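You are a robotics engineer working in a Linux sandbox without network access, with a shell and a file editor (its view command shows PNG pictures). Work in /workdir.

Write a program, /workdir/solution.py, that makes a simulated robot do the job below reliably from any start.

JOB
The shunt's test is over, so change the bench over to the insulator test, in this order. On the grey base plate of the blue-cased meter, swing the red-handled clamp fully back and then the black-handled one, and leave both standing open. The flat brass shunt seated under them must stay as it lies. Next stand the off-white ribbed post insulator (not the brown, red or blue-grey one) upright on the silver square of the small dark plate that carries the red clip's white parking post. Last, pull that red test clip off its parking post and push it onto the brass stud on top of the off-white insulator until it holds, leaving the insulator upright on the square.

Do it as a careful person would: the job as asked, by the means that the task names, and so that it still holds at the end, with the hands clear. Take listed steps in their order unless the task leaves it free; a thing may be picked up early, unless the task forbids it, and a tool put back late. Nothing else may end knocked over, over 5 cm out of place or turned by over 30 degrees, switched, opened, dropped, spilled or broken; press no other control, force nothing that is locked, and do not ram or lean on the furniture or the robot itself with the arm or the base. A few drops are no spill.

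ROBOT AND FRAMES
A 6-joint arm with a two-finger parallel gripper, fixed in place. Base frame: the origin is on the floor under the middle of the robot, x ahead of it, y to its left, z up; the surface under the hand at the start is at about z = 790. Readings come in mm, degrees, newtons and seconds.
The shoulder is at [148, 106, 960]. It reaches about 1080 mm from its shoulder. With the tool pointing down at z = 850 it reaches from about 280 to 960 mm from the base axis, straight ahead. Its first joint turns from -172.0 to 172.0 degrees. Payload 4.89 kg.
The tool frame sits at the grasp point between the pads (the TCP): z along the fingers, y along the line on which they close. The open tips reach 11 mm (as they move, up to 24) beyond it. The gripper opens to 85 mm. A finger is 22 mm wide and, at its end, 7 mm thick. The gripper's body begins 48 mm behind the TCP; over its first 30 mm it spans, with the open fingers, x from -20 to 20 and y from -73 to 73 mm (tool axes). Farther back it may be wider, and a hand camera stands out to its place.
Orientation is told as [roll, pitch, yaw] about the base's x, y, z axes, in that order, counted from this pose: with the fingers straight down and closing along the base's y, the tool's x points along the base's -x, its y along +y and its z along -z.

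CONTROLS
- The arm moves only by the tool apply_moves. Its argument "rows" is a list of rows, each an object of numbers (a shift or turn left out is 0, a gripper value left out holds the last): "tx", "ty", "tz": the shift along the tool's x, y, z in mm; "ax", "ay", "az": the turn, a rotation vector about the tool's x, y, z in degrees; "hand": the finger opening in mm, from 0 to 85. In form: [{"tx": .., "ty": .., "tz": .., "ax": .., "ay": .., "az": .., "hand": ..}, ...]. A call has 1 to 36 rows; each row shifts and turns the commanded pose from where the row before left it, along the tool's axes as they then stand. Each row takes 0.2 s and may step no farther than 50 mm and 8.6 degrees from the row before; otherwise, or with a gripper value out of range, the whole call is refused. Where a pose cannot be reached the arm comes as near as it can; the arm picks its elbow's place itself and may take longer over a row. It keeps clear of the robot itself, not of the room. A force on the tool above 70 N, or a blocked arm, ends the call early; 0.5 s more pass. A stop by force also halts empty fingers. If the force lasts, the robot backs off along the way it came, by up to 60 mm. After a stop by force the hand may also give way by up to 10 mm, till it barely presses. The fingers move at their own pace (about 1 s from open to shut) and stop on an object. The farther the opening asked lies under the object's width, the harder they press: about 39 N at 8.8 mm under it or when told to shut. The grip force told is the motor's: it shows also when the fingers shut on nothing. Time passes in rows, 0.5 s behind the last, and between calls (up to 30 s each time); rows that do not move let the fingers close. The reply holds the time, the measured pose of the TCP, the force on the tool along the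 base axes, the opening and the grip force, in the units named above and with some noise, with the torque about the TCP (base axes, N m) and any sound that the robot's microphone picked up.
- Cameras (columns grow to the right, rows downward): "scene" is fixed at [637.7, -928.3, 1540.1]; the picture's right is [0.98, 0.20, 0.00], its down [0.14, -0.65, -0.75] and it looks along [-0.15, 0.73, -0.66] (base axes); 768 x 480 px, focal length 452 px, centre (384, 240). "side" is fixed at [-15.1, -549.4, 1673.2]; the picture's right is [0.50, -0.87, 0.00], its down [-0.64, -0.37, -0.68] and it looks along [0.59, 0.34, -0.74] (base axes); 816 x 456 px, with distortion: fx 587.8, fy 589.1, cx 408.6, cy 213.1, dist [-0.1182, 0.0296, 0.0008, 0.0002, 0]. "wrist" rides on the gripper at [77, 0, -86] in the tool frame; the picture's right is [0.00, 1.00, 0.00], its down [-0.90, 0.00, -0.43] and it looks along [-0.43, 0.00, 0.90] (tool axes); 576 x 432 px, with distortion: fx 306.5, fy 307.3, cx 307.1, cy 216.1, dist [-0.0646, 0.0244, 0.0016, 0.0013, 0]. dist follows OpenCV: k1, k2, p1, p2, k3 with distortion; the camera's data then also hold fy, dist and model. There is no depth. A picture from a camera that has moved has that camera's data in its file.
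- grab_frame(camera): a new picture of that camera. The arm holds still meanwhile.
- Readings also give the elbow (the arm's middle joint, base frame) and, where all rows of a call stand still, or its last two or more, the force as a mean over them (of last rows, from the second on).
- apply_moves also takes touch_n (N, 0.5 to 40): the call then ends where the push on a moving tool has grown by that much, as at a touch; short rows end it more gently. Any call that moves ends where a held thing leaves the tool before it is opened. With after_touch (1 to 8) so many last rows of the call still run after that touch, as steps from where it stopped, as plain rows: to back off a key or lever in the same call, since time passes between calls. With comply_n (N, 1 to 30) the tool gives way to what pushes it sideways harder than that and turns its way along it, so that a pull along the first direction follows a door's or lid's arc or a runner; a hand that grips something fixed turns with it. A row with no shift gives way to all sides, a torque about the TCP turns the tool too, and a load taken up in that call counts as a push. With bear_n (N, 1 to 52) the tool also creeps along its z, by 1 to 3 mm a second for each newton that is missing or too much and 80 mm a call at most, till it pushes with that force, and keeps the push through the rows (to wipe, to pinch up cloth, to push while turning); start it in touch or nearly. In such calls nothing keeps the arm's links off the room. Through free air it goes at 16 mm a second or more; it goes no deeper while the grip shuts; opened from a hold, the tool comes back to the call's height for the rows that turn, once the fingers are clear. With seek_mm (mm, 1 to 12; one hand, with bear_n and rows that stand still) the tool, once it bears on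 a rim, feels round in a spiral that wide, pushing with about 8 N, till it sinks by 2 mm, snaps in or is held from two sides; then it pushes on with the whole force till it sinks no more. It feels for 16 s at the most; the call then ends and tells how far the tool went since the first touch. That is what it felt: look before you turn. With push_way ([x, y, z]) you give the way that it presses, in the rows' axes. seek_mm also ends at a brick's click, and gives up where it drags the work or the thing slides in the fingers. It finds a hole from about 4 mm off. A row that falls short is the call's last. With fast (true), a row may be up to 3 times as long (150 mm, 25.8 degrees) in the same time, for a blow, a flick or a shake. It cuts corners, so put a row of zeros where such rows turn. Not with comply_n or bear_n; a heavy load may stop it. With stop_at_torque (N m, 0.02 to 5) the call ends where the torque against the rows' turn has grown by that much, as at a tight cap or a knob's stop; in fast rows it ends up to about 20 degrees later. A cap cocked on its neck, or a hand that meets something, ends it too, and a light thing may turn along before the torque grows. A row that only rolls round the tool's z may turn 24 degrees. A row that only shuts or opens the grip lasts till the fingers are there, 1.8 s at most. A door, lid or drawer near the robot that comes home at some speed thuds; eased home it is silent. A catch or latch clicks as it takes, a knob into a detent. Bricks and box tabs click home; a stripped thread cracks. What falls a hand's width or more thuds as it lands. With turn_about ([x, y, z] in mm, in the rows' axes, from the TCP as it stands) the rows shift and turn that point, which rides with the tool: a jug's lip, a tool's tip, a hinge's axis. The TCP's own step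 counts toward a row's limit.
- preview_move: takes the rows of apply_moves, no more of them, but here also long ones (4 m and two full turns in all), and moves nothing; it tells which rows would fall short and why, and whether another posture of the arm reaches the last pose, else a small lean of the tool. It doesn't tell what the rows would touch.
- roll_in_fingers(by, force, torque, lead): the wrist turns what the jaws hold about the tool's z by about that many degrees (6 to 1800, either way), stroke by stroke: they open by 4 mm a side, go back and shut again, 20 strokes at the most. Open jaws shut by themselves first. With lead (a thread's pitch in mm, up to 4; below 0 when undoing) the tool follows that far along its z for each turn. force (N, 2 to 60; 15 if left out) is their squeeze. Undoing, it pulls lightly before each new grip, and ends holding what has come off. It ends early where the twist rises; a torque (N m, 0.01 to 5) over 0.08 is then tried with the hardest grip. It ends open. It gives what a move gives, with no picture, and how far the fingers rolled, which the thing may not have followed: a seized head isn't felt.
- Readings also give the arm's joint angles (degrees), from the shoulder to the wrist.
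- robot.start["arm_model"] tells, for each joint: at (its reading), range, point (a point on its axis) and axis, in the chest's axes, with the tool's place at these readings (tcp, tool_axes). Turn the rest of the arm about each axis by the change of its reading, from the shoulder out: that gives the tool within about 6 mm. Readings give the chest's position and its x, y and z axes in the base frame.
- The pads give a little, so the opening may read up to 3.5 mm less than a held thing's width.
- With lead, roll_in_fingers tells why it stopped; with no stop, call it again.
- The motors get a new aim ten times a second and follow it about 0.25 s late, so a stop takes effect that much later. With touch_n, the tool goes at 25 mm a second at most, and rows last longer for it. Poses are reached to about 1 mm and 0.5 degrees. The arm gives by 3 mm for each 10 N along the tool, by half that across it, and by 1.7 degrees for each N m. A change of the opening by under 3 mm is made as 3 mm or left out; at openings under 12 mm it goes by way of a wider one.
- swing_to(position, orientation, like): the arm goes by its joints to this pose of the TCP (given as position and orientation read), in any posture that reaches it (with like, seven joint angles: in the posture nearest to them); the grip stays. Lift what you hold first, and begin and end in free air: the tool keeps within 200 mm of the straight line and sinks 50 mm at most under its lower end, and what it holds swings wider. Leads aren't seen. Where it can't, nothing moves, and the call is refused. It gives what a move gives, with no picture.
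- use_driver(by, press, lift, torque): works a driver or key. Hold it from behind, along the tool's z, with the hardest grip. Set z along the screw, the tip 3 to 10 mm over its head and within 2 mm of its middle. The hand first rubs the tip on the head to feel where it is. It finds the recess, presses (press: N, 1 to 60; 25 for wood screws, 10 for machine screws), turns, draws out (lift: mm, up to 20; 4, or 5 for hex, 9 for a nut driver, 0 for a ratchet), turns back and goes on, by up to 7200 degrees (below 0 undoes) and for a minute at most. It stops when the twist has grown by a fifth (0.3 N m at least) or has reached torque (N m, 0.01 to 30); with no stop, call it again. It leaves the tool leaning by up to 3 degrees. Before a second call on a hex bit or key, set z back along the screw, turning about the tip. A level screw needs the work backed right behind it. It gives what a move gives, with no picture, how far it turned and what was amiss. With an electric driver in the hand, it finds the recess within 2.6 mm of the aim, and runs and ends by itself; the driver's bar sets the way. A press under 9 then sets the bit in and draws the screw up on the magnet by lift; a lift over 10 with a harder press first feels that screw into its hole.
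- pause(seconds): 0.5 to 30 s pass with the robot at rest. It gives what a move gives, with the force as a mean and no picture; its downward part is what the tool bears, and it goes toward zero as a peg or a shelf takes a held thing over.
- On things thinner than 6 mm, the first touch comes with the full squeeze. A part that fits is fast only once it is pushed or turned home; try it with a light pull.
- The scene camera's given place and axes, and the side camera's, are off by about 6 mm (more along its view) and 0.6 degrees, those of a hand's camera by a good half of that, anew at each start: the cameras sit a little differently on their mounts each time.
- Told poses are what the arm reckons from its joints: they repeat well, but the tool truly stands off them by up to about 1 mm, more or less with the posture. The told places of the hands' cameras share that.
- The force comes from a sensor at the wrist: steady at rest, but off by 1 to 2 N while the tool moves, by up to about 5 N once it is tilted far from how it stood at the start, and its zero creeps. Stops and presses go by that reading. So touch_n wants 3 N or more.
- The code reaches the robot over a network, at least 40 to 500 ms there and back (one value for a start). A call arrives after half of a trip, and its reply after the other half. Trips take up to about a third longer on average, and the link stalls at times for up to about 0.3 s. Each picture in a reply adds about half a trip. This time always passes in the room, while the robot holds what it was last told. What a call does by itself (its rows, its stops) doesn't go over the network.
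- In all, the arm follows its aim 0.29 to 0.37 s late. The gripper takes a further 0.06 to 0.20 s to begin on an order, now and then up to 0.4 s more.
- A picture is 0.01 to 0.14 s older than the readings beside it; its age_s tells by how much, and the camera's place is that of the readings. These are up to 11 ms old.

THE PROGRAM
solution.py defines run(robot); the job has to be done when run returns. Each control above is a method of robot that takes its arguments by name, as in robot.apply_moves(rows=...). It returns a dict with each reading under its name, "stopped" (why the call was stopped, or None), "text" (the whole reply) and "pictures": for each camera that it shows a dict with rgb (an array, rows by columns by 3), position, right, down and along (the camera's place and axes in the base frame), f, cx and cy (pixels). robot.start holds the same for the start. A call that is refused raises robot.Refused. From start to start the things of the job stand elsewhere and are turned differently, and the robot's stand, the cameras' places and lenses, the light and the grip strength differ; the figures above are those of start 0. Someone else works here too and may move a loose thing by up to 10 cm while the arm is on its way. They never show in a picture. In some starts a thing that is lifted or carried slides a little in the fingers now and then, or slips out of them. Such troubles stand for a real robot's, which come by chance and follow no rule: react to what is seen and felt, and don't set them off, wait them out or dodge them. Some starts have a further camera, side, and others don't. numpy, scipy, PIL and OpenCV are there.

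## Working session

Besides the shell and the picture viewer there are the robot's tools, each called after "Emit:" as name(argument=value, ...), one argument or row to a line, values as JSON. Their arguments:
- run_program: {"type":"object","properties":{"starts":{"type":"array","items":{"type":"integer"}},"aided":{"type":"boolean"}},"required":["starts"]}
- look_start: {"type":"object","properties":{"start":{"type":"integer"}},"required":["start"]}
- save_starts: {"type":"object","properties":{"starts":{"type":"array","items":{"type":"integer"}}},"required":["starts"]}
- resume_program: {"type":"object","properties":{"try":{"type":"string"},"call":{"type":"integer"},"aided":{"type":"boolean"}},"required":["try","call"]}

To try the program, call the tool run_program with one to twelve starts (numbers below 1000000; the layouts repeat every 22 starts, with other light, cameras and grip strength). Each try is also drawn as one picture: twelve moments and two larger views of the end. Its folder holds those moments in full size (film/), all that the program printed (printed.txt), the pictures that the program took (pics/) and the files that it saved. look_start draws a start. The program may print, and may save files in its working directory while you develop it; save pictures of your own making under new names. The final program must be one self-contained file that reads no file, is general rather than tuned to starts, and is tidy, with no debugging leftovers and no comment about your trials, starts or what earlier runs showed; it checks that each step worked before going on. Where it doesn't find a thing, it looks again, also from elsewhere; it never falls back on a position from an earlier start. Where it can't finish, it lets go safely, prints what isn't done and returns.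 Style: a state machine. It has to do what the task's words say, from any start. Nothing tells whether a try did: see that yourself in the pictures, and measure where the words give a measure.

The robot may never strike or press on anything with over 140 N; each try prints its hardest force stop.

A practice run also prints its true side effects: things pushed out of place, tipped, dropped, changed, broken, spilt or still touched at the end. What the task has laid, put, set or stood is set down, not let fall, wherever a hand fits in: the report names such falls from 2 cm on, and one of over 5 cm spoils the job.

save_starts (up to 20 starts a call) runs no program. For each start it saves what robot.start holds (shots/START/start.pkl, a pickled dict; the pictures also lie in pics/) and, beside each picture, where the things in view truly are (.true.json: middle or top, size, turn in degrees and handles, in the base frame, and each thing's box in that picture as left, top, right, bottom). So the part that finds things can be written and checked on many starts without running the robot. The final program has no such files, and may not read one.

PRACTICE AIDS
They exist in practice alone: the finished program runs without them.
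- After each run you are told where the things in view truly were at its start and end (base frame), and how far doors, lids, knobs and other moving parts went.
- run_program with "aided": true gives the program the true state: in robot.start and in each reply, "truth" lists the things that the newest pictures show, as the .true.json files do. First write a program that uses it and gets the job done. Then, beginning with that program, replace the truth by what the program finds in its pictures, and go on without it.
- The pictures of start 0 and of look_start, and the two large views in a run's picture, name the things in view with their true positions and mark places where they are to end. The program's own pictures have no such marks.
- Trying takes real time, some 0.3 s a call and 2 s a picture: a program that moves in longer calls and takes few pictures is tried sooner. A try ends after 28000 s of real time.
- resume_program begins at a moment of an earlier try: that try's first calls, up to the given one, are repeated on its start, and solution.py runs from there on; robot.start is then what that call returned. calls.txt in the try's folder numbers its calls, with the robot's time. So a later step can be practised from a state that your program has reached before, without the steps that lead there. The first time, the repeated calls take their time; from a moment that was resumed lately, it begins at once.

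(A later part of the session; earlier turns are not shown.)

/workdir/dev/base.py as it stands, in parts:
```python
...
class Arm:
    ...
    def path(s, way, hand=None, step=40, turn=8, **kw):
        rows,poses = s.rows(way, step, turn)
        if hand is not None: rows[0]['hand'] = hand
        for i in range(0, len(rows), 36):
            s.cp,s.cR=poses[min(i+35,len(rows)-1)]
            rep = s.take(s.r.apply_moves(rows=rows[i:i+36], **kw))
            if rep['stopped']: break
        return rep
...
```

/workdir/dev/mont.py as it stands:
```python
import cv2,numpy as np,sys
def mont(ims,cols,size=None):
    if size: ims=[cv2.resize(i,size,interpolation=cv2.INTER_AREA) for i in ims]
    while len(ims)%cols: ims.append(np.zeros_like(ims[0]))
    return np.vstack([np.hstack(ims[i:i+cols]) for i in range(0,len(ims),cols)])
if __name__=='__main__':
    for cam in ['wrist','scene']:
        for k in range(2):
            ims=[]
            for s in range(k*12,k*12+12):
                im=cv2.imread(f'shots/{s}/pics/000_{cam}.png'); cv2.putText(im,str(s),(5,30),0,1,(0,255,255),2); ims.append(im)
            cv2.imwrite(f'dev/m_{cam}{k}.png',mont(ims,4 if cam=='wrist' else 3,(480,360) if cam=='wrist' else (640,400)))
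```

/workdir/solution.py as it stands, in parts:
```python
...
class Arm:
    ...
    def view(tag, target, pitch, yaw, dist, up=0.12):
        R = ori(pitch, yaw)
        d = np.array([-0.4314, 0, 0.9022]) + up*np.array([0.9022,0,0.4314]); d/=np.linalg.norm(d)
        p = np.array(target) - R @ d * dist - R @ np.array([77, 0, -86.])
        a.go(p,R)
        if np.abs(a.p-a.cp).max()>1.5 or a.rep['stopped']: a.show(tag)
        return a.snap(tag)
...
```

View /workdir/dev/v.png

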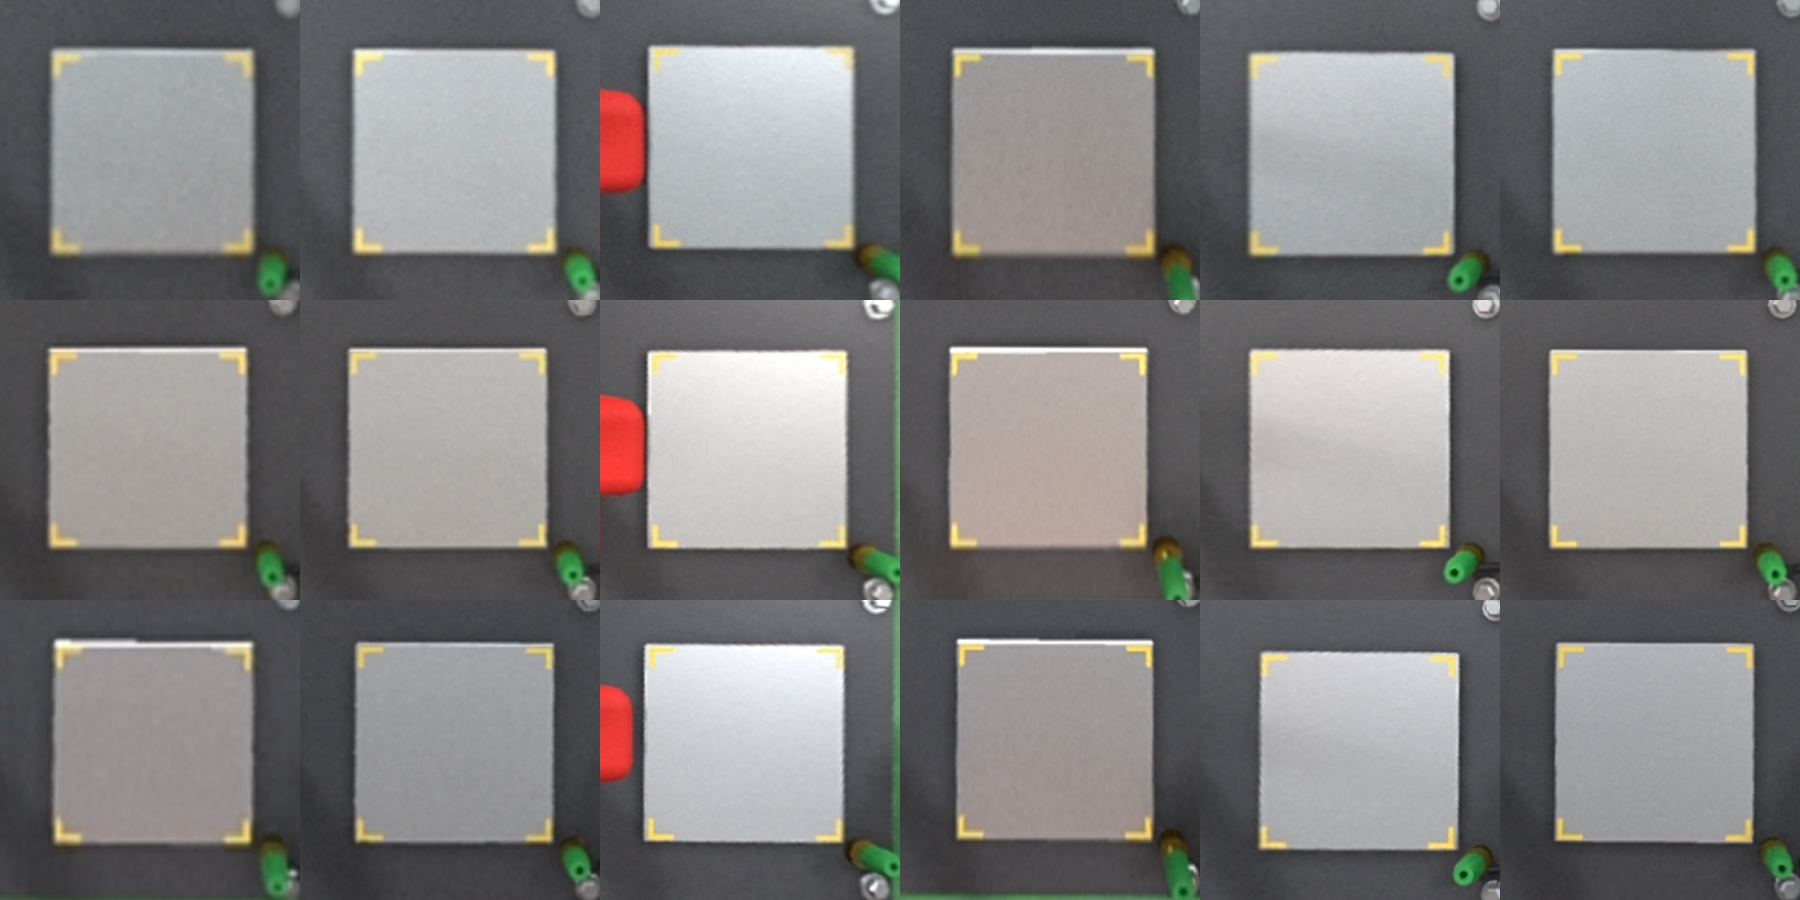

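```bash
cd /workdir; mkdir -p src; cat > src/a_head.py <<'E'
"""Change the test bench over from the shunt test to the insulator test.

A state machine: find the silver square and calibrate the hand camera on it, swing
the red and then the black clamp open, stand the off-white insulator on the square,
and move the red clip from its parking post to the insulator's stud.  Every step is
checked by sight or by feel.  Lengths are in mm, angles in degrees, forces in N.
"""
import math

import cv2
import numpy as np
from scipy.optimize import least_squares
from scipy.spatial.transform import Rotation

BENCH_Z = 790.0                 # rough height of the bench, refined from the square
UP = np.array([0.0, 0.0, 1.0])

# The hand.
TOOL_DOWN = np.diag([-1.0, 1.0, -1.0])
CAMERA_AT = np.array([77.0, 0.0, -86.0])
CAMERA_ALONG = np.array([-0.431, 0.0, 0.902])
CAMERA_DOWN = np.array([-0.902, 0.0, -0.431])
WIDE_OPEN = 85.0

# The silver square, with the yellow angle marks in its corners.
SQUARE_HALF = 50.0
SQUARE_RISE = 12.0              # its top over the bench
MARK_CORNER, MARK_ARM, MARK_WIDTH = 49.0, 13.0, 3.0


class Trouble(Exception):
    """A step cannot be finished."""


def unit(vector):
    return vector / np.linalg.norm(vector)


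def heading(yaw):
    """The level unit vector at this angle from the base's x."""
    return np.array([math.cos(math.radians(yaw)), math.sin(math.radians(yaw)), 0.0])


def bearing(vector):
    return math.degrees(math.atan2(vector[1], vector[0]))


def spin(axis, angle):
    """The matrix that turns about a unit axis."""
    return Rotation.from_rotvec(np.asarray(axis) * math.radians(angle)).as_matrix()


def angle_between(a, b):
    return math.degrees(math.acos(np.clip(unit(a) @ unit(b), -1.0, 1.0)))


def tool_axes(pitch=0.0, yaw=0.0, roll=0.0):
    """The tool's axes, as columns; a pitch below 0 points the fingers ahead."""
    return Rotation.from_euler("xyz", [roll, pitch, yaw], degrees=True).as_matrix() @ TOOL_DOWN


def at_height(point, z):
    return np.array([point[0], point[1], z])


def level_distance(a, b):
    return math.hypot(a[0] - b[0], a[1] - b[1])


E
cat > src/b_view.py <<'E'
# ---------------------------------------------------------------- pictures

class View:
    """A picture of the hand camera.  `mount` is the shared correction of the camera's
    told pose: a rotation vector (radians) and a shift, both in the camera's axes."""

    def __init__(self, picture, mount):
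        self.rgb = np.asarray(picture["rgb"], np.float32)
        self.mount = mount
        self.told_place = np.array(picture["position"], float)
        u, _, v = np.linalg.svd(np.array([picture[k] for k in ("right", "down", "along")], float))
        self.told_axes = u @ v
        self.focal = np.array([picture["f"], picture.get("fy", picture["f"])], float)
        self.centre = np.array([picture["cx"], picture["cy"]], float)
        self.lens = np.array(picture.get("dist", np.zeros(5)), float)

    def pose(self, mount=None):
        mount = self.mount if mount is None else mount
        return (self.told_place + mount[3:] @ self.told_axes,
                Rotation.from_rotvec(mount[:3]).as_matrix() @ self.told_axes)

    def project(self, points, mount=None):
        """The pixels of these points; far outside the picture for those not in front."""
        place, axes = self.pose(mount)
        q = (np.asarray(points, float) - place) @ axes.T
        depth = np.maximum(q[..., 2], 1e-3)
        x, y = np.clip(q[..., 0] / depth, -3, 3), np.clip(q[..., 1] / depth, -3, 3)
        k1, k2, p1, p2, k3 = self.lens
        r2 = np.minimum(x * x + y * y, 2.5)
        radial = 1 + r2 * (k1 + r2 * (k2 + r2 * k3))
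        bent = np.stack([x * radial + 2 * p1 * x * y + p2 * (r2 + 2 * x * x),
                         y * radial + 2 * p2 * x * y + p1 * (r2 + 2 * y * y)], -1)
        return bent * self.focal + self.centre

    def on_plane(self, pixel, z):
        """Where the ray of a pixel meets the level plane at height z."""
        place, axes = self.pose()
        matrix = np.array([[self.focal[0], 0, self.centre[0]], [0, self.focal[1], self.centre[1]], [0, 0, 1]])
        x, y = cv2.undistortPoints(np.array([[pixel]], float), matrix, self.lens)[0, 0]
        ray = np.array([x, y, 1.0]) @ axes
        return place + ray * (z - place[2]) / min(ray[2], -1e-3)

    def inside(self, pixels):
        rows, columns = self.rgb.shape[:2]
        return ((pixels[..., 0] >= 0) & (pixels[..., 0] <= columns - 1)
                & (pixels[..., 1] >= 0) & (pixels[..., 1] <= rows - 1))

    def plan(self, image, middle, half, step, yaw=0.0):
        """The image as it falls on the level plane through `middle`, seen from above,
        and the place of each of its cells."""
        ticks = np.arange(-half, half + step / 2, step)
        places = (middle + ticks[:, None, None] * heading(yaw) + ticks[None, :, None] * heading(yaw + 90))
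        return sample(image, self.project(places)), places


def sample(image, pixels):
    """The image at an array (rows, columns, 2) of pixels; 0 outside it."""
    pixels = pixels.astype(np.float32)
    return cv2.remap(image, pixels[..., 0], pixels[..., 1], cv2.INTER_LINEAR)


def blur(image, sigma):
    return cv2.GaussianBlur(np.asarray(image, np.float32), (0, 0), sigma)


def ramp(value, low, high):
    """0 at `low`, 1 at `high`, straight in between."""
    return np.clip((value - low) / (high - low), 0.0, 1.0).astype(np.float32)


def peaks(score, places, least, apart, most):
    """The places of the best local maxima of a score map, with their scores."""
    score = score.copy()
    found = []
    while len(found) < most and score.max() > least:
        best = np.unravel_index(np.argmax(score), score.shape)
        found.append((places[best], float(score[best])))
        score[np.linalg.norm(places - places[best], axis=-1) < apart] = -np.inf
    return found


E
cat > src/c_square.py <<'E'
# ---------------------------------------------------------------- the silver square

def mark_places(middle, yaw):
    """The outer corners of the four yellow marks."""
    return np.array([middle + MARK_CORNER * math.sqrt(2) * heading(yaw + 45 + 90 * k) for k in range(4)])


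def find_marks(view, middle, yaw, slack):
    """The pixels of those marks that show within `slack` of where they are expected."""
    step, half = 0.5, 12.0
    ticks = np.arange(-half, half + step / 2, step) - MARK_ARM / 2
    inward = [ramp(ticks, step / 2, -step / 2) * ramp(ticks, -size - step / 2, -size + step / 2)
              for size in (MARK_ARM, MARK_WIDTH)]
    template = blur(np.maximum(np.outer(inward[0], inward[1]), np.outer(inward[1], inward[0])), 2.0)
    yellow = np.minimum(view.rgb[..., 0], view.rgb[..., 1]) - view.rgb[..., 2]
    found = {}
    for k, corner in enumerate(mark_places(middle, yaw)):
        turn = yaw + 90 * k
        out = heading(turn) + heading(turn + 90)
        patch, _ = view.plan(yellow, corner - out * MARK_ARM / 2, half + slack, step, turn)
        match = cv2.matchTemplate(patch, template, cv2.TM_CCOEFF_NORMED)
        i, j = np.unravel_index(np.argmax(match), match.shape)
        if match[i, j] < 0.7 or min(i, j) == 0 or max(i, j) == len(match) - 1:
            continue
        shift = [(index + (a - c) / (2 * (a - 2 * b + c))) * step - slack
                 for index, (a, b, c) in ((i, match[i - 1:i + 2, j]), (j, match[i, j - 1:j + 2]))]
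        found[k] = view.project(corner + shift[0] * heading(turn) + shift[1] * heading(turn + 90))
    return found


def spot_square(view):
    """The middle and turn of a bright square with yellow marks on a dark plate, or None."""
    step = 4.0
    z = BENCH_Z + SQUARE_RISE
    light = view.rgb.mean(-1) + 4
    colourful = (view.rgb.max(-1) - view.rgb.min(-1)) / light
    features = np.dstack([np.log(light), np.minimum(colourful, 0.5), np.ones_like(light)])
    plan, places = view.plan(features, view.on_plane(view.centre, z), 520, step)
    ticks = np.arange(-96, 97, step)
    best = []
    for yaw in range(-45, 45, 5):
        c, s = heading(yaw)[:2]
        reach = np.maximum(abs(ticks[:, None] * c + ticks * s), abs(ticks * c - ticks[:, None] * s))
        inner, rim = (cv2.filter2D(plan, -1, (zone / zone.sum()).astype(np.float32))
                      for zone in (reach < SQUARE_HALF - 2, abs(reach - SQUARE_HALF - 10) < 8))
        score = np.minimum(inner[..., 0] - rim[..., 0], 1.2) - 3 * (inner[..., 1] + rim[..., 1])
        score[rim[..., 2] < 0.999] = -np.inf
        best += [(value, yaw, place) for place, value in peaks(score, places, -0.3, 80, 3)]
    for _, yaw, place in sorted(best, key=lambda entry: -entry[0])[:30]:
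        marks = find_marks(view, place, yaw, 10)
        if len(marks) == 4:
            corners = np.array([view.on_plane(marks[k], z) for k in range(4)])
            return corners.mean(0), bearing(corners[0] + corners[3] - corners[1] - corners[2])
    return None


def calibrate(views, middle, yaw):
    """Fit the camera's mount and the square's pose to the marks in all views.
    Sets the shared mount; returns the square's middle and turn, or None."""
    mount = views[0].mount
    spread = np.array([0.01] * 3 + [6.0] * 3)
    for slack in (16, 4):
        sightings = [(view, k, pixel) for view in views
                     for k, pixel in find_marks(view, middle, yaw, slack).items()]
        if len(sightings) < 14:
            return None

        def misses(x):
            corners = mark_places(x[6:9], x[9])
            return np.concatenate([view.project(corners[k], x[:6]) - pixel for view, k, pixel in sightings])

        fit = least_squares(lambda x: np.r_[misses(x), 0.4 * x[:6] / spread], np.r_[mount, middle, yaw],
                            x_scale=np.r_[spread, [5.0] * 3, 1.0], loss="soft_l1", f_scale=0.7)
        mount[:], middle, yaw = fit.x[:6], fit.x[6:9], fit.x[9]
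    return (middle, yaw) if np.median(abs(misses(fit.x))) < 1.0 else None


E
cat > dev/lib.py <<'E'
import glob,pickle,sys,time,os,json
import numpy as np, cv2
sys.path.insert(0,'/workdir/dev')
from mont import mont
src=''.join(open(f).read() for f in sorted(glob.glob('/workdir/src/*.py')))
exec(compile(src,'sol','exec'),globals())
def TT(l,name,near=None):
    c=[t for t in l['rep']['truth'] if t['name']==name]
    if near is not None: c.sort(key=lambda t: np.linalg.norm(np.array(t['centre'])-near))
    return c[0] if c else None
def load(d):
    L=pickle.load(open(d+'/log.pkl','rb')); mount=np.zeros(6)
    for l in L: l['v']=View(l['rep']['pictures']['wrist'],mount)
    return L,mount
np.set_printoptions(precision=2,suppress=True,linewidth=200)
E
cat > dev/t1.py <<'E'
from lib import *
for d in sorted(glob.glob('runs/006*')):
    L,mount=load(d); P=np.array(TT(L[0],'earth plate')['top'])
    t=time.time(); m,y=spot_square(L[0]['v']); t1=time.time()-t
    V=[l['v'] for l in L if l['tag']=='cal']
    m2,y2=calibrate(V,m,y)
    print(d,m-P,round(y,2),'->',m2-P,round(y2,2),np.degrees(mount[:3]),mount[3:],round(t1,2),round(time.time()-t,2))
    for v in V:
        f=find_marks(v,m2,y2,4); print('   ',np.array([v.on_plane(f[k],m2[2])-mark_places(m2,y2)[k] for k in f])[:,:2].ravel())
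for s in range(40):
    d=pickle.load(open(f'shots/{s}/start.pkl','rb')); v=View(d['pictures']['wrist'],np.zeros(6))
    T={t['name']:t for f in glob.glob(f'shots/{s}/pics/*true.json') for t in json.load(open(f))['things']}
    r=spot_square(v); print(s, r and np.round(r[0]-T['earth plate']['top'])[:2],end='; ')
E
python3 dev/t1.py
```

```text
runs/006_start0 [1.53 0.66 0.  ] -0.09 -> [ 0.41 -0.04  0.78] -0.18 [-0.05  0.12 -0.13] [-1.23 -0.31  2.63] 1.22 1.44
    [-0.    0.02 -0.1  -0.02  0.04  0.22  0.16  0.17]
    [ 0.06 -0.33 -0.47 -0.31 -0.3  -0.09 -0.13 -0.02]
    [ 0.8  -0.57  0.34 -0.25  0.15 -0.1   0.57 -0.14]
    [-0.1   0.11 -0.27  0.21 -0.22  0.27 -0.21  0.45]
    [ 0.27 -0.02 -0.08 -0.03  0.09  0.19  0.27  0.23]
runs/006_start13 [-2.85  1.36  0.  ] -0.27 -> [-0.51  0.    0.09] -0.21 [-0.22 -0.01  0.1 ] [-2.06  4.3  -1.87] 1.16 1.32
    [ 0.11 -0.11  0.05 -0.3  -0.01  0.04  0.01  0.19]
    [ 0.33 -0.02 -0.1   0.02 -0.01  0.14  0.18 -0.04]
    [ 0.06 -0.01 -0.18  0.06 -0.19  0.22 -0.06  0.37]
    [ 0.06 -0.15 -0.01 -0.3   0.05  0.12  0.05  0.14]
    [ 0.03 -0.12 -0.16 -0.01 -0.14 -0.03  0.1  -0.03]
runs/006_start4 [-0.63 -1.23  0.  ] -0.03 -> [-0.3  -0.96 -0.23] -0.02 [ 0.25 -0.18 -0.06] [-0.86 -1.09 -3.39] 1.03 1.21
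    [-0.12 -0.26 -0.07 -0.15 -0.01  0.16 -0.18  0.03]
    [ 0.1  -0.15 -0.03 -0.02  0.04  0.15  0.07  0.18]
    [-0.05 -0.21 -0.23 -0.1  -0.12  0.09  0.02  0.24]
    [ 0.08 -0.05  0.   -0.06 -0.01 -0.08  0.27  0.  ]
    [ 0.19 -0.   -0.08 -0.01 -0.14  0.01  0.16 -0.04]
0 [1. 2.]; 1 [ 1. -1.]; 2 None; 3 None; 4 None; 5 [-2. -0.]; 6 [-3. -2.]; 7 None; 8 None; 9 [ 2. -0.]; 10 [  2. -10.]; 11 None; 12 None; 13 [-3.  2.]; 14 None; 15 [ 2. -0.]; 16 [-2. -4.]; 17 [0. 2.]; 18 [3. 0.]; 19 [-1. -0.]; 20 None; 21 [ 4. -2.]; 22 None; 23 [ 2. -1.]; 24 [ 0. -2.]; 25 None; 26 None; 27 None; 28 None; 29 None; 30 None; 31 [-5.  2.]; 32 None; 33 None; 34 [-1. -3.]; 35 None; 36 [1. 7.]; 37 None; 38 [-5. -6.]; 39 [-4. -8.]; 
```

Emit:
run_program(
  starts=[1,2,3,5,7,8,10,12,14,16],
  aided=true,
)

```text
start 1: the program ran to its end; ended at 141 s after 89 calls; force stops 0; side effects: none; picture: runs/007_start1/film.png
truly, at the start (base frame, mm): micro-ohmmeter left clamp middle [654.0, -450.0, 852.0], turned to -0.0 degrees (shut 0.0, open 80.0); micro-ohmmeter right clamp middle [654.0, -550.0, 852.0], turned to -0.0 degrees (shut 0.0, open 80.0); current shunt middle [665.0, -500.0, 815.0], turned 180.0 degrees; post insulator middle [590.0, 120.0, 835.0], turned -95.0 degrees; earth plate top [625.0, -110.0, 802.0], turned -90.0 degrees; test clip middle [605.0, -225.0, 895.0], turned -90.0 degrees; surge arrester middle [700.0, 110.0, 835.0], turned -94.0 degrees; black earth lead middle [729.0, -5.0, 808.0]; insulation tester range dial middle [862.0, -60.0, 891.0], turned to 0.0 degrees (shut 0.0, open 150.0); parts tray middle [405.0, 110.0, 812.0], turned -90.0 degrees; post insulator middle [600.0, 230.0, 835.0], turned -95.0 degrees; red test lead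 middle [714.0, -255.0, 829.0]; insulation tester test button middle [870.0, -160.0, 887.0], slid to -0.0 (shut 0.0, open 3.0); post insulator middle [710.0, 230.0, 835.0], turned -90.0 degrees; capacitor middle [919.0, -110.0, 1409.0], turned -91.0 degrees
truly, at the end (base frame, mm): micro-ohmmeter left clamp middle [733.0, -450.0, 930.0], turned to 79.9 degrees (shut 0.0, open 80.0); micro-ohmmeter right clamp middle [733.0, -550.0, 930.0], turned to 80.0 degrees (shut 0.0, open 80.0); current shunt middle [665.0, -500.0, 815.0], turned 180.0 degrees; post insulator middle [624.0, -112.0, 847.0], turned -95.0 degrees; earth plate top [625.0, -110.0, 802.0], turned -90.0 degrees; test clip middle [624.0, -112.0, 921.0], turned -90.0 degrees; red test lead middle [686.0, -190.0, 847.0]; black earth lead middle [729.0, -5.0, 808.0]; insulation tester range dial middle [862.0, -60.0, 891.0], turned to 0.0 degrees (shut 0.0, open 150.0); insulation tester test button middle [870.0, -160.0, 887.0], slid to -0.0 (shut 0.0, open 3.0); surge arrester middle [700.0, 110.0, 835.0], turned -94.0 degrees; insulation tester middle [912.0, -110.0, 835.0], turned -90.0 degrees; parts tray middle [405.0, 110.0, 812.0], turned -90.0 degrees; voltage transformer middle [805.0, 170.0, 835.0], turned -87.0 degrees; post insulator middle [600.0, 230.0, 835.0], turned -95.0 degrees; battery pack middle [998.0, -165.0, 898.0], turned -90.0 degrees
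truly, parts that move: micro-ohmmeter left clamp turns from 0 (shut) to 80 (open) degrees: -0 at the start, -0 to 79.9 on the way, 79.9 at the end; micro-ohmmeter right clamp turns from 0 (shut) to 80 (open) degrees: -0 at the start, -0 to 80 on the way, 80 at the end; insulation tester range dial turns from 0 (shut) to 150 (open) degrees: 0 at the start, 0 to 0 on the way, 0 at the end; insulation tester test button slides from 0 (shut) to 3 (open) mm: -0 at the start, -0 to -0 on the way, -0 at the end; micro-ohmmeter range dial turns from 0 (shut) to 100 (open) degrees: 50 at the start, 50 to 50 on the way, 50 at the end; fuse drawer slides from 0 (shut) to 328 (open) mm: 0 at the start, 0 to 0 on the way, 0 at the end; micro-ohmmeter start button slides from 0 (shut) to 3 (open) mm: -0 at the start, -0 to -0 on the way, -0 at the end; fuse checker test button slides from 0 (shut) to 3 (open) mm: -0 at the start, -0 to -0 on the way, -0 at the end
clampA 19.5 [606.2, -500.3, 1014.0] [0.0, -0.1, -0.2] e [-2.  -0.3  1.2] F [-0.3, -0.2, 0.1] gap 85.0 0.0
clampC 24.4 [559.8, -516.1, 996.0] [0.0, -25.3, 20.0] e [-2.1 -0.4  1.4] F [-0.8, -0.2, -0.3] gap 85.0 0.2
79.9
80.0
ins 93.4 [573.8, 120.2, 946.8] [-0.3, 0.1, -0.3] e [ 1.7  0.2 -0.7] F [0.2, -0.2, 0.1] gap 84.6 0.1
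ins [590. 120. 835.] {'centre': [590.0, 120.0, 835.0], 'tilt': 0, 'yaw': -95.0, 'foot_top_z': [790.0, 880.0]}
carry 107.2 [625.3, -111.0, 880.3] [0.1, 0.2, 39.7] e [ 0.3 -1.   0.3] F [0.3, -0.2, -3.7] gap 58.1 40.0
{'centre': [624.0, -112.0, 874.0], 'tilt': 0, 'yaw': -95.0, 'foot_top_z': [829.0, 919.0]}
down 110.6 [625.0, -110.8, 852.4] [0.1, 0.2, 39.7] e [0. 0. 0.] F [0.2, -0.1, -2.7] gap 58.1 40.5 stopped in row 12: the force on the tool changed by as much as was asked; the commanded pose now lies on the row's line, as far along as the tool got
{'centre': [624.0, -112.0, 847.0], 'tilt': 0, 'yaw': -95.0, 'foot_top_z': [802.0, 892.0]}
pull 126.7 [604.7, -224.8, 954.9] [-0.2, -0.1, 0.1] e [-0.3  0.2 -0.1] F [-0.2, -0.7, -1.0] gap 21.8 40.6 heard: pop
carry 129.5 [623.7, -112.1, 954.6] [-0.2, -0.1, 0.1] e [-0.3 -0.1 -0.4] F [-0.4, -0.1, -0.6] gap 21.8 40.7
{'centre': [624.0, -113.0, 942.0], 'tilt': 0, 'yaw': -90.0, 'foot_top_z': [913.0, 971.0]}
touch 132.8 [623.1, -112.0, 935.3] [-0.2, -0.1, 0.1] e [0. 0. 0.] F [0.3, -0.1, 0.8] gap 21.8 40.6 stopped in row 12: the force on the tool changed by as much as was asked; the commanded pose now lies on the row's line, as far along as the tool got
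push 136.8 [623.6, -111.9, 934.2] [-0.2, -0.1, 0.1] e [-0.4  0.1 10.9] F [-6.1, 2.4, 25.6] gap 21.8 41.0 heard: snap
{'centre': [624.0, -112.0, 921.0], 'tilt': 0, 'yaw': -90.0, 'foot_top_z': [892.0, 951.0]}

start 2: the program ran to its end; ended at 141 s after 93 calls; force stops 0; side effects: none; picture: runs/007_start2/film.png
truly, at the start (base frame, mm): micro-ohmmeter left clamp middle [604.0, -300.0, 852.0], turned to -0.0 degrees (shut 0.0, open 80.0); micro-ohmmeter right clamp middle [604.0, -400.0, 852.0], turned to -0.0 degrees (shut 0.0, open 80.0); current shunt middle [607.0, -316.0, 817.0], turned -73.0 degrees; post insulator middle [501.0, 249.0, 835.0], turned 89.0 degrees; earth plate top [575.0, 40.0, 802.0], turned -90.0 degrees; test clip middle [555.0, -75.0, 895.0], turned -90.0 degrees; red test lead middle [664.0, -105.0, 829.0]; fuse checker test button middle [606.0, -595.0, 845.0], slid to -0.0 (shut 0.0, open 3.0); micro-ohmmeter range dial middle [862.0, -285.0, 895.0], turned to 50.0 degrees (shut 0.0, open 100.0); micro-ohmmeter start button middle [870.0, -370.0, 895.0], slid to -0.0 (shut 0.0, open 3.0); post insulator middle [871.0, -337.0, 1405.0], turned -87.0 degrees; post insulator middle [872.0, -243.0, 1405.0], turned -89.0 degrees; post insulator middle [872.0, -431.0, 1405.0], turned -87.0 degrees
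truly, at the end (base frame, mm): micro-ohmmeter left clamp middle [683.0, -300.0, 930.0], turned to 80.0 degrees (shut 0.0, open 80.0); micro-ohmmeter right clamp middle [683.0, -400.0, 930.0], turned to 80.0 degrees (shut 0.0, open 80.0); current shunt middle [607.0, -316.0, 817.0], turned -73.0 degrees; post insulator middle [574.0, 39.0, 847.0], turned 97.0 degrees; earth plate top [575.0, 40.0, 802.0], turned -90.0 degrees; test clip middle [574.0, 39.0, 921.0], turned -90.0 degrees; red test lead middle [636.0, -40.0, 847.0]; black earth lead middle [679.0, 144.0, 808.0]; insulation tester range dial middle [812.0, 90.0, 891.0], turned to 0.0 degrees (shut 0.0, open 150.0); insulation tester test button middle [820.0, -10.0, 887.0], slid to -0.0 (shut 0.0, open 3.0); surge arrester middle [604.0, 260.0, 835.0], turned -94.0 degrees; insulation tester middle [862.0, 40.0, 835.0], turned -90.0 degrees; voltage transformer middle [709.0, 320.0, 835.0], turned -87.0 degrees; post insulator middle [614.0, 380.0, 835.0], turned -90.0 degrees; post insulator middle [504.0, 380.0, 835.0], turned -95.0 degrees; battery pack middle [948.0, -15.0, 898.0], turned -90.0 degrees
truly, parts that move: micro-ohmmeter left clamp turns from 0 (shut) to 80 (open) degrees: -0 at the start, -0 to 80 on the way, 80 at the end; micro-ohmmeter right clamp turns from 0 (shut) to 80 (open) degrees: -0 at the start, -0 to 80 on the way, 80 at the end; fuse checker test button slides from 0 (shut) to 3 (open) mm: -0 at the start, -0 to -0 on the way, -0 at the end; micro-ohmmeter range dial turns from 0 (shut) to 100 (open) degrees: 50 at the start, 50 to 50 on the way, 50 at the end; micro-ohmmeter start button slides from 0 (shut) to 3 (open) mm: -0 at the start, -0 to -0 on the way, -0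 at the end; insulation tester test button slides from 0 (shut) to 3 (open) mm: -0 at the start, -0 to -0 on the way, -0 at the end; insulation tester range dial turns from 0 (shut) to 150 (open) degrees: 0 at the start, 0 to 0 on the way, 0 at the end; micro-ohmmeter power switch turns from 0 (shut) to 50 (open) degrees: -0 at the start, -0 to -0 on the way, -0 at the end
clampA 19.7 [556.7, -350.6, 1012.5] [0.2, 0.0, -0.1] e [-1.5 -0.6 -0.3] F [0.6, 0.2, 0.1] gap 85.1 0.0
clampB 21.8 [541.5, -340.0, 1003.0] [-0.1, -10.2, -40.1] e [-2.1  0.4  0.4] F [0.3, 0.6, -0.3] gap 85.1 0.1
clampC 24.2 [510.0, -365.7, 994.8] [0.1, -25.0, 19.6] e [-1.9 -0.   0.2] F [0.3, 1.2, 1.4] gap 85.1 0.0
80.0
80.0
ins [501. 249. 835.] {'centre': [501.0, 249.0, 835.0], 'tilt': 0, 'yaw': 89.0, 'foot_top_z': [790.0, 880.0]}
MOVED {'centre': [513.0, 298.0, 835.0], 'tilt': 0, 'yaw': 97.0, 'foot_top_z': [790.0, 880.0]}
ins [513. 298. 835.] {'centre': [513.0, 298.0, 835.0], 'tilt': 0, 'yaw': 97.0, 'foot_top_z': [790.0, 880.0]}
carry 109.7 [574.4, 38.9, 881.0] [0.1, 0.0, -59.9] e [-0.6 -1.1  1. ] F [0.2, 0.3, -3.7] gap 59.6 30.9
{'centre': [575.0, 39.0, 873.0], 'tilt': 0, 'yaw': 97.0, 'foot_top_z': [828.0, 918.0]}
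down 112.8 [573.9, 38.7, 854.7] [0.1, -0.1, -59.9] e [0. 0. 0.] F [0.4, 0.6, -2.0] gap 59.6 31.0 stopped in row 12: the force on the tool changed by as much as was asked; the commanded pose now lies on the row's line, as far along as the tool got
{'centre': [574.0, 39.0, 847.0], 'tilt': 0, 'yaw': 97.0, 'foot_top_z': [802.0, 892.0]}
pull 128.2 [556.0, -75.0, 954.5] [0.3, 0.4, -0.1] e [ 1.  -0.  -0.5] F [0.2, -0.1, -0.5] gap 22.0 31.6 heard: pop
carry 131.0 [574.8, 39.3, 954.1] [0.3, 0.4, -0.1] e [ 0.8  0.3 -0.9] F [0.2, -0.1, -0.5] gap 22.0 32.2
{'centre': [574.0, 39.0, 942.0], 'tilt': 0, 'yaw': -90.0, 'foot_top_z': [912.0, 971.0]}
touch 134.2 [574.7, 39.0, 935.4] [0.3, 0.4, -0.1] e [0. 0. 0.] F [0.2, -0.5, 0.4] gap 22.0 31.5 stopped in row 12: the force on the tool changed by as much as was asked; the commanded pose now lies on the row's line, as far along as the tool got
push 136.9 [574.7, 38.7, 934.1] [0.2, 0.3, -0.1] e [ 0.7 -0.3  7.7] F [-1.8, -0.4, 19.5] gap 22.0 31.3 heard: snap
{'centre': [574.0, 39.0, 921.0], 'tilt': 0, 'yaw': -90.0, 'foot_top_z': [892.0, 951.0]}

start 3: the program ran to its end; ended at 137 s after 89 calls; force stops 0; side effects: none; picture: runs/007_start3/film.png
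truly, at the start (base frame, mm): micro-ohmmeter left clamp middle [604.0, -300.0, 852.0], turned to -0.0 degrees (shut 0.0, open 80.0); micro-ohmmeter right clamp middle [604.0, -400.0, 852.0], turned to -0.0 degrees (shut 0.0, open 80.0); current shunt middle [604.0, -384.0, 817.0], turned -92.0 degrees; post insulator middle [582.0, 264.0, 835.0], turned -58.0 degrees; earth plate top [575.0, 40.0, 802.0], turned -90.0 degrees; test clip middle [555.0, -75.0, 895.0], turned -90.0 degrees; red test lead middle [664.0, -105.0, 829.0]; micro-ohmmeter range dial middle [862.0, -285.0, 895.0], turned to 50.0 degrees (shut 0.0, open 100.0); post insulator middle [872.0, -336.0, 1405.0], turned -87.0 degrees; post insulator middle [872.0, -243.0, 1405.0], turned -89.0 degrees; micro-ohmmeter start button middle [870.0, -370.0, 895.0], slid to -0.0 (shut 0.0, open 3.0); fuse checker test button middle [606.0, -595.0, 845.0], slid to -0.0 (shut 0.0, open 3.0); post insulator middle [872.0, -431.0, 1405.0], turned -87.0 degrees
truly, at the end (base frame, mm): micro-ohmmeter left clamp middle [683.0, -300.0, 930.0], turned to 80.0 degrees (shut 0.0, open 80.0); micro-ohmmeter right clamp middle [683.0, -400.0, 930.0], turned to 80.0 degrees (shut 0.0, open 80.0); current shunt middle [604.0, -384.0, 817.0], turned -92.0 degrees; post insulator middle [575.0, 40.0, 847.0], turned -58.0 degrees; earth plate top [575.0, 40.0, 802.0], turned -90.0 degrees; test clip middle [575.0, 40.0, 921.0], turned -90.0 degrees; red test lead middle [636.0, -39.0, 847.0]; black earth lead middle [679.0, 145.0, 808.0]; insulation tester range dial middle [812.0, 90.0, 891.0], turned to 0.0 degrees (shut 0.0, open 150.0); insulation tester test button middle [820.0, -10.0, 887.0], slid to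 -0.0 (shut 0.0, open 3.0); surge arrester middle [670.0, 260.0, 835.0], turned -94.0 degrees; insulation tester middle [862.0, 40.0, 835.0], turned -90.0 degrees; parts tray middle [375.0, 260.0, 812.0], turned -90.0 degrees; post insulator middle [570.0, 380.0, 835.0], turned -95.0 degrees; voltage transformer middle [775.0, 320.0, 835.0], turned -87.0 degrees; battery pack middle [948.0, -15.0, 898.0], turned -90.0 degrees
truly, parts that move: micro-ohmmeter left clamp turns from 0 (shut) to 80 (open) degrees: -0 at the start, -0 to 80 on the way, 80 at the end; micro-ohmmeter right clamp turns from 0 (shut) to 80 (open) degrees: -0 at the start, -0 to 80 on the way, 80 at the end; micro-ohmmeter range dial turns from 0 (shut) to 100 (open) degrees: 50 at the start, 50 to 50 on the way, 50 at the end; micro-ohmmeter start button slides from 0 (shut) to 3 (open) mm: -0 at the start, -0 to -0 on the way, -0 at the end; fuse checker test button slides from 0 (shut) to 3 (open) mm: -0 at the start, -0 to -0 on the way, -0 at the end; insulation tester test button slides from 0 (shut) to 3 (open) mm: -0 at the start, -0 to -0 on the way, -0 at the end; insulation tester range dial turns from 0 (shut) to 150 (open) degrees: 0 at the start, 0 to 0 on the way, 0 at the end; micro-ohmmeter power switch turns from 0 (shut) to 50 (open) degrees: -0 at the start, -0 to -0 on the way, -0 at the end
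clampA 19.6 [556.2, -350.1, 1012.8] [-0.1, 0.0, -0.2] e [-2.  -0.1 -0. ] F [0.5, 0.3, -0.5] gap 85.1 0.1
clampB 21.7 [541.6, -339.6, 1002.4] [-0.1, -10.1, -40.2] e [-2.   0.8 -0.2] F [0.3, -0.1, -0.1] gap 85.1 0.1
clampC 24.2 [509.9, -364.9, 994.4] [0.1, -25.0, 19.6] e [-2.   0.8 -0.2] F [0.2, -0.2, -0.4] gap 85.1 0.1
80.0
80.0
ins [582. 264. 835.] {'centre': [582.0, 264.0, 835.0], 'tilt': 0, 'yaw': -58.0, 'foot_top_z': [790.0, 880.0]}
carry 105.7 [575.8, 39.2, 880.9] [-0.3, 0.2, -30.2] e [ 0.8 -0.8  0.9] F [0.5, 0.5, -4.1] gap 59.9 33.3
{'centre': [575.0, 39.0, 875.0], 'tilt': 0, 'yaw': -58.0, 'foot_top_z': [830.0, 920.0]}
down 108.9 [576.1, 39.3, 853.3] [-0.4, 0.1, -30.2] e [0. 0. 0.] F [0.1, -0.5, -2.9] gap 59.9 33.8 stopped in row 12: the force on the tool changed by as much as was asked; the commanded pose now lies on the row's line, as far along as the tool got
{'centre': [575.0, 40.0, 847.0], 'tilt': 0, 'yaw': -58.0, 'foot_top_z': [802.0, 892.0]}
pull 123.7 [554.9, -74.7, 954.2] [0.1, 0.2, 0.1] e [-0.1  0.3 -0.8] F [0.4, -0.2, -1.3] gap 21.8 33.8 heard: pop
carry 126.4 [574.5, 40.1, 954.8] [0.1, 0.2, 0.1] e [-0.5  0.1 -0.2] F [0.3, -0.7, -1.1] gap 21.8 33.6
{'centre': [575.0, 40.0, 942.0], 'tilt': 0, 'yaw': -90.0, 'foot_top_z': [913.0, 971.0]}
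touch 129.6 [574.5, 39.9, 935.1] [0.1, 0.2, 0.1] e [0. 0. 0.] F [0.3, -0.5, 0.7] gap 21.8 33.6 stopped in row 12: the force on the tool changed by as much as was asked; the commanded pose now lies on the row's line, as far along as the tool got
push 133.5 [575.0, 39.8, 933.9] [0.1, 0.2, 0.1] e [ 0.  -0.2 10.8] F [-5.7, 0.7, 25.8] gap 21.8 33.5 heard: snap
{'centre': [575.0, 40.0, 921.0], 'tilt': 0, 'yaw': -90.0, 'foot_top_z': [892.0, 951.0]}

start 5: the program ran to its end; ended at 166 s after 89 calls; force stops 0; side effects: none; picture: runs/007_start5/film.png
truly, at the start (base frame, mm): micro-ohmmeter left clamp middle [654.0, -300.0, 852.0], turned to -0.0 degrees (shut 0.0, open 80.0); micro-ohmmeter right clamp middle [654.0, -400.0, 852.0], turned to -0.0 degrees (shut 0.0, open 80.0); current shunt middle [665.0, -350.0, 815.0], turned 180.0 degrees; post insulator middle [590.0, 270.0, 835.0], turned -95.0 degrees; earth plate top [625.0, 40.0, 802.0], turned -90.0 degrees; test clip middle [605.0, -75.0, 895.0], turned -90.0 degrees; parts tray middle [405.0, 260.0, 812.0], turned -90.0 degrees
truly, at the end (base frame, mm): micro-ohmmeter left clamp middle [733.0, -300.0, 930.0], turned to 80.0 degrees (shut 0.0, open 80.0); micro-ohmmeter right clamp middle [733.0, -400.0, 930.0], turned to 80.0 degrees (shut 0.0, open 80.0); current shunt middle [665.0, -350.0, 815.0], turned 180.0 degrees; post insulator middle [625.0, 37.0, 847.0], turned -95.0 degrees; earth plate top [625.0, 40.0, 802.0], turned -90.0 degrees; test clip middle [625.0, 37.0, 921.0], turned -90.0 degrees; red test lead middle [686.0, -40.0, 847.0]; black earth lead middle [729.0, 145.0, 808.0]; insulation tester range dial middle [862.0, 90.0, 891.0], turned to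 0.0 degrees (shut 0.0, open 150.0); insulation tester test button middle [870.0, -10.0, 887.0], slid to -0.0 (shut 0.0, open 3.0); surge arrester middle [700.0, 260.0, 835.0], turned -94.0 degrees; insulation tester middle [912.0, 40.0, 835.0], turned -90.0 degrees; parts tray middle [405.0, 260.0, 812.0], turned -90.0 degrees; voltage transformer middle [805.0, 320.0, 835.0], turned -87.0 degrees; post insulator middle [600.0, 380.0, 835.0], turned -95.0 degrees; battery pack middle [998.0, -15.0, 898.0], turned -90.0 degrees
truly, parts that move: micro-ohmmeter left clamp turns from 0 (shut) to 80 (open) degrees: -0 at the start, -0 to 80 on the way, 80 at the end; micro-ohmmeter right clamp turns from 0 (shut) to 80 (open) degrees: -0 at the start, -0 to 80 on the way, 80 at the end; insulation tester range dial turns from 0 (shut) to 150 (open) degrees: 0 at the start, 0 to 0 on the way, 0 at the end; insulation tester test button slides from 0 (shut) to 3 (open) mm: -0 at the start, -0 to -0 on the way, -0 at the end; micro-ohmmeter range dial turns from 0 (shut) to 100 (open) degrees: 50 at the start, 50 to 50 on the way, 50 at the end; micro-ohmmeter start button slides from 0 (shut) to 3 (open) mm: -0 at the start, -0 to -0 on the way, -0 at the end; micro-ohmmeter power switch turns from 0 (shut) to 50 (open) degrees: -0 at the start, -0 to -0 on the way, -0 at the end; fuse checker test button slides from 0 (shut) to 3 (open) mm: -0 at the start, -0 to -0 on the way, -0 at the end
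clampB 26.1 [591.6, -339.5, 1003.3] [0.0, -10.0, -40.2] e [-2.   0.9  0.7] F [-0.5, -1.2, 1.0] gap 85.3 0.1
clampC 29.4 [559.8, -364.9, 995.3] [-0.1, -25.2, 19.8] e [-2.1  0.8  0.7] F [-1.0, 0.1, -0.5] gap 85.3 0.2
80.0
80.0
ins 110.2 [574.9, 268.2, 947.9] [-0.4, 0.3, -0.3] e [ 2.8 -1.8  0.4] F [-0.8, -0.2, 0.3] gap 85.3 0.0
ins [590. 270. 835.] {'centre': [590.0, 270.0, 835.0], 'tilt': 0, 'yaw': -95.0, 'foot_top_z': [790.0, 880.0]}
carry 126.0 [624.9, 37.4, 880.8] [0.2, 0.4, 39.8] e [-0.1 -2.6  0.8] F [0.0, -0.3, -2.8] gap 58.0 34.4
{'centre': [624.0, 37.0, 874.0], 'tilt': 0, 'yaw': -95.0, 'foot_top_z': [829.0, 919.0]}
down 129.8 [625.1, 37.6, 853.7] [0.2, 0.3, 39.8] e [0. 0. 0.] F [0.4, -0.4, -1.4] gap 58.0 33.7 stopped in row 12: the force on the tool changed by as much as was asked; the commanded pose now lies on the row's line, as far along as the tool got
{'centre': [624.0, 37.0, 847.0], 'tilt': 0, 'yaw': -95.0, 'foot_top_z': [802.0, 892.0]}
pull 148.8 [604.7, -74.6, 955.1] [0.0, 0.1, 0.0] e [-0.3  0.4  0.1] F [-0.5, -0.6, -0.5] gap 22.0 34.6 heard: pop
carry 151.8 [623.7, 37.2, 954.6] [0.0, 0.1, 0.0] e [-0.3  0.2 -0.4] F [0.3, -0.5, 0.2] gap 22.0 35.1
{'centre': [624.0, 36.0, 942.0], 'tilt': 0, 'yaw': -90.0, 'foot_top_z': [913.0, 971.0]}
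touch 155.7 [624.3, 37.1, 935.7] [0.0, 0.1, 0.0] e [0. 0. 0.] F [0.0, -0.9, 0.7] gap 22.0 35.4 stopped in row 12: the force on the tool changed by as much as was asked; the commanded pose now lies on the row's line, as far along as the tool got
push 160.6 [623.9, 37.4, 934.4] [0.0, -0.1, 0.0] e [-0.1  0.4 10.7] F [-3.3, 0.2, 25.9] gap 22.0 35.2 heard: snap
{'centre': [625.0, 37.0, 921.0], 'tilt': 0, 'yaw': -90.0, 'foot_top_z': [892.0, 951.0]}

start 7: the program ran to its end; ended at 142 s after 87 calls; force stops 0; side effects: none; picture: runs/007_start7/film.png
truly, at the start (base frame, mm): micro-ohmmeter left clamp middle [654.0, -500.0, 852.0], turned to 0.4 degrees (shut 0.0, open 80.0); micro-ohmmeter right clamp middle [654.0, -600.0, 852.0], turned to -0.0 degrees (shut 0.0, open 80.0); current shunt middle [655.0, -527.0, 817.0], turned 110.0 degrees; post insulator middle [562.0, 9.0, 835.0], turned -119.0 degrees; earth plate top [625.0, -160.0, 802.0], turned -90.0 degrees; test clip middle [605.0, -275.0, 895.0], turned -90.0 degrees
truly, at the end (base frame, mm): micro-ohmmeter left clamp middle [733.0, -500.0, 930.0], turned to 80.0 degrees (shut 0.0, open 80.0); micro-ohmmeter right clamp middle [733.0, -600.0, 930.0], turned to 80.0 degrees (shut 0.0, open 80.0); current shunt middle [655.0, -527.0, 817.0], turned 110.0 degrees; post insulator middle [624.0, -161.0, 847.0], turned -119.0 degrees; test clip middle [624.0, -161.0, 921.0], turned -90.0 degrees; red test lead middle [686.0, -239.0, 847.0]; black earth lead middle [729.0, -55.0, 808.0]; surge arrester middle [700.0, 30.0, 835.0], turned -94.0 degrees; insulation tester range dial middle [862.0, -110.0, 891.0], turned to 0.0 degrees (shut 0.0, open 150.0); insulation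 tester test button middle [870.0, -210.0, 887.0], slid to -0.0 (shut 0.0, open 3.0); insulation tester middle [912.0, -160.0, 835.0], turned -90.0 degrees; parts tray middle [405.0, 30.0, 812.0], turned -90.0 degrees; post insulator middle [600.0, 150.0, 835.0], turned -95.0 degrees; voltage transformer middle [805.0, 90.0, 835.0], turned -87.0 degrees; post insulator middle [710.0, 150.0, 835.0], turned -90.0 degrees; battery pack middle [998.0, -215.0, 898.0], turned -90.0 degrees
truly, parts that move: micro-ohmmeter left clamp turns from 0 (shut) to 80 (open) degrees: 0.4 at the start, 0.4 to 80 on the way, 80 at the end; micro-ohmmeter right clamp turns from 0 (shut) to 80 (open) degrees: -0 at the start, -0 to 80 on the way, 80 at the end; insulation tester range dial turns from 0 (shut) to 150 (open) degrees: 0 at the start, 0 to 0 on the way, 0 at the end; insulation tester test button slides from 0 (shut) to 3 (open) mm: -0 at the start, -0 to -0 on the way, -0 at the end; fuse drawer slides from 0 (shut) to 328 (open) mm: 0 at the start, 0 to 0 on the way, 0 at the end; micro-ohmmeter range dial turns from 0 (shut) to 100 (open) degrees: 50 at the start, 50 to 50 on the way, 50 at the end; micro-ohmmeter start button slides from 0 (shut) to 3 (open) mm: -0 at the start, -0 to -0 on the way, -0 at the end; fuse checker test button slides from 0 (shut) to 3 (open) mm: -0 at the start, -0 to -0 on the way, -0 at the end
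clampA 21.9 [606.7, -550.6, 1013.8] [0.0, 0.1, -0.3] e [-1.5 -0.6  1. ] F [0.1, -0.2, -0.3] gap 85.1 0.0
clampC 26.9 [560.2, -565.8, 995.9] [-0.1, -25.2, 19.6] e [-1.7 -0.1  1.3] F [0.8, -1.0, 0.1] gap 85.1 0.1
80.0
80.0
ins 97.9 [545.7, 8.9, 944.9] [-0.1, -0.5, -0.2] e [ 1.6 -0.1 -2.6] F [0.6, -0.3, 0.3] gap 84.7 0.1
ins [562.   9. 835.] {'centre': [562.0, 9.0, 835.0], 'tilt': 0, 'yaw': -119.0, 'foot_top_z': [790.0, 880.0]}
carry 110.3 [626.6, -160.7, 878.3] [-0.1, -0.5, -0.2] e [ 1.6 -0.7 -1.7] F [0.3, 0.3, -3.8] gap 60.0 39.0
{'centre': [624.0, -161.0, 875.0], 'tilt': 0, 'yaw': -119.0, 'foot_top_z': [830.0, 920.0]}
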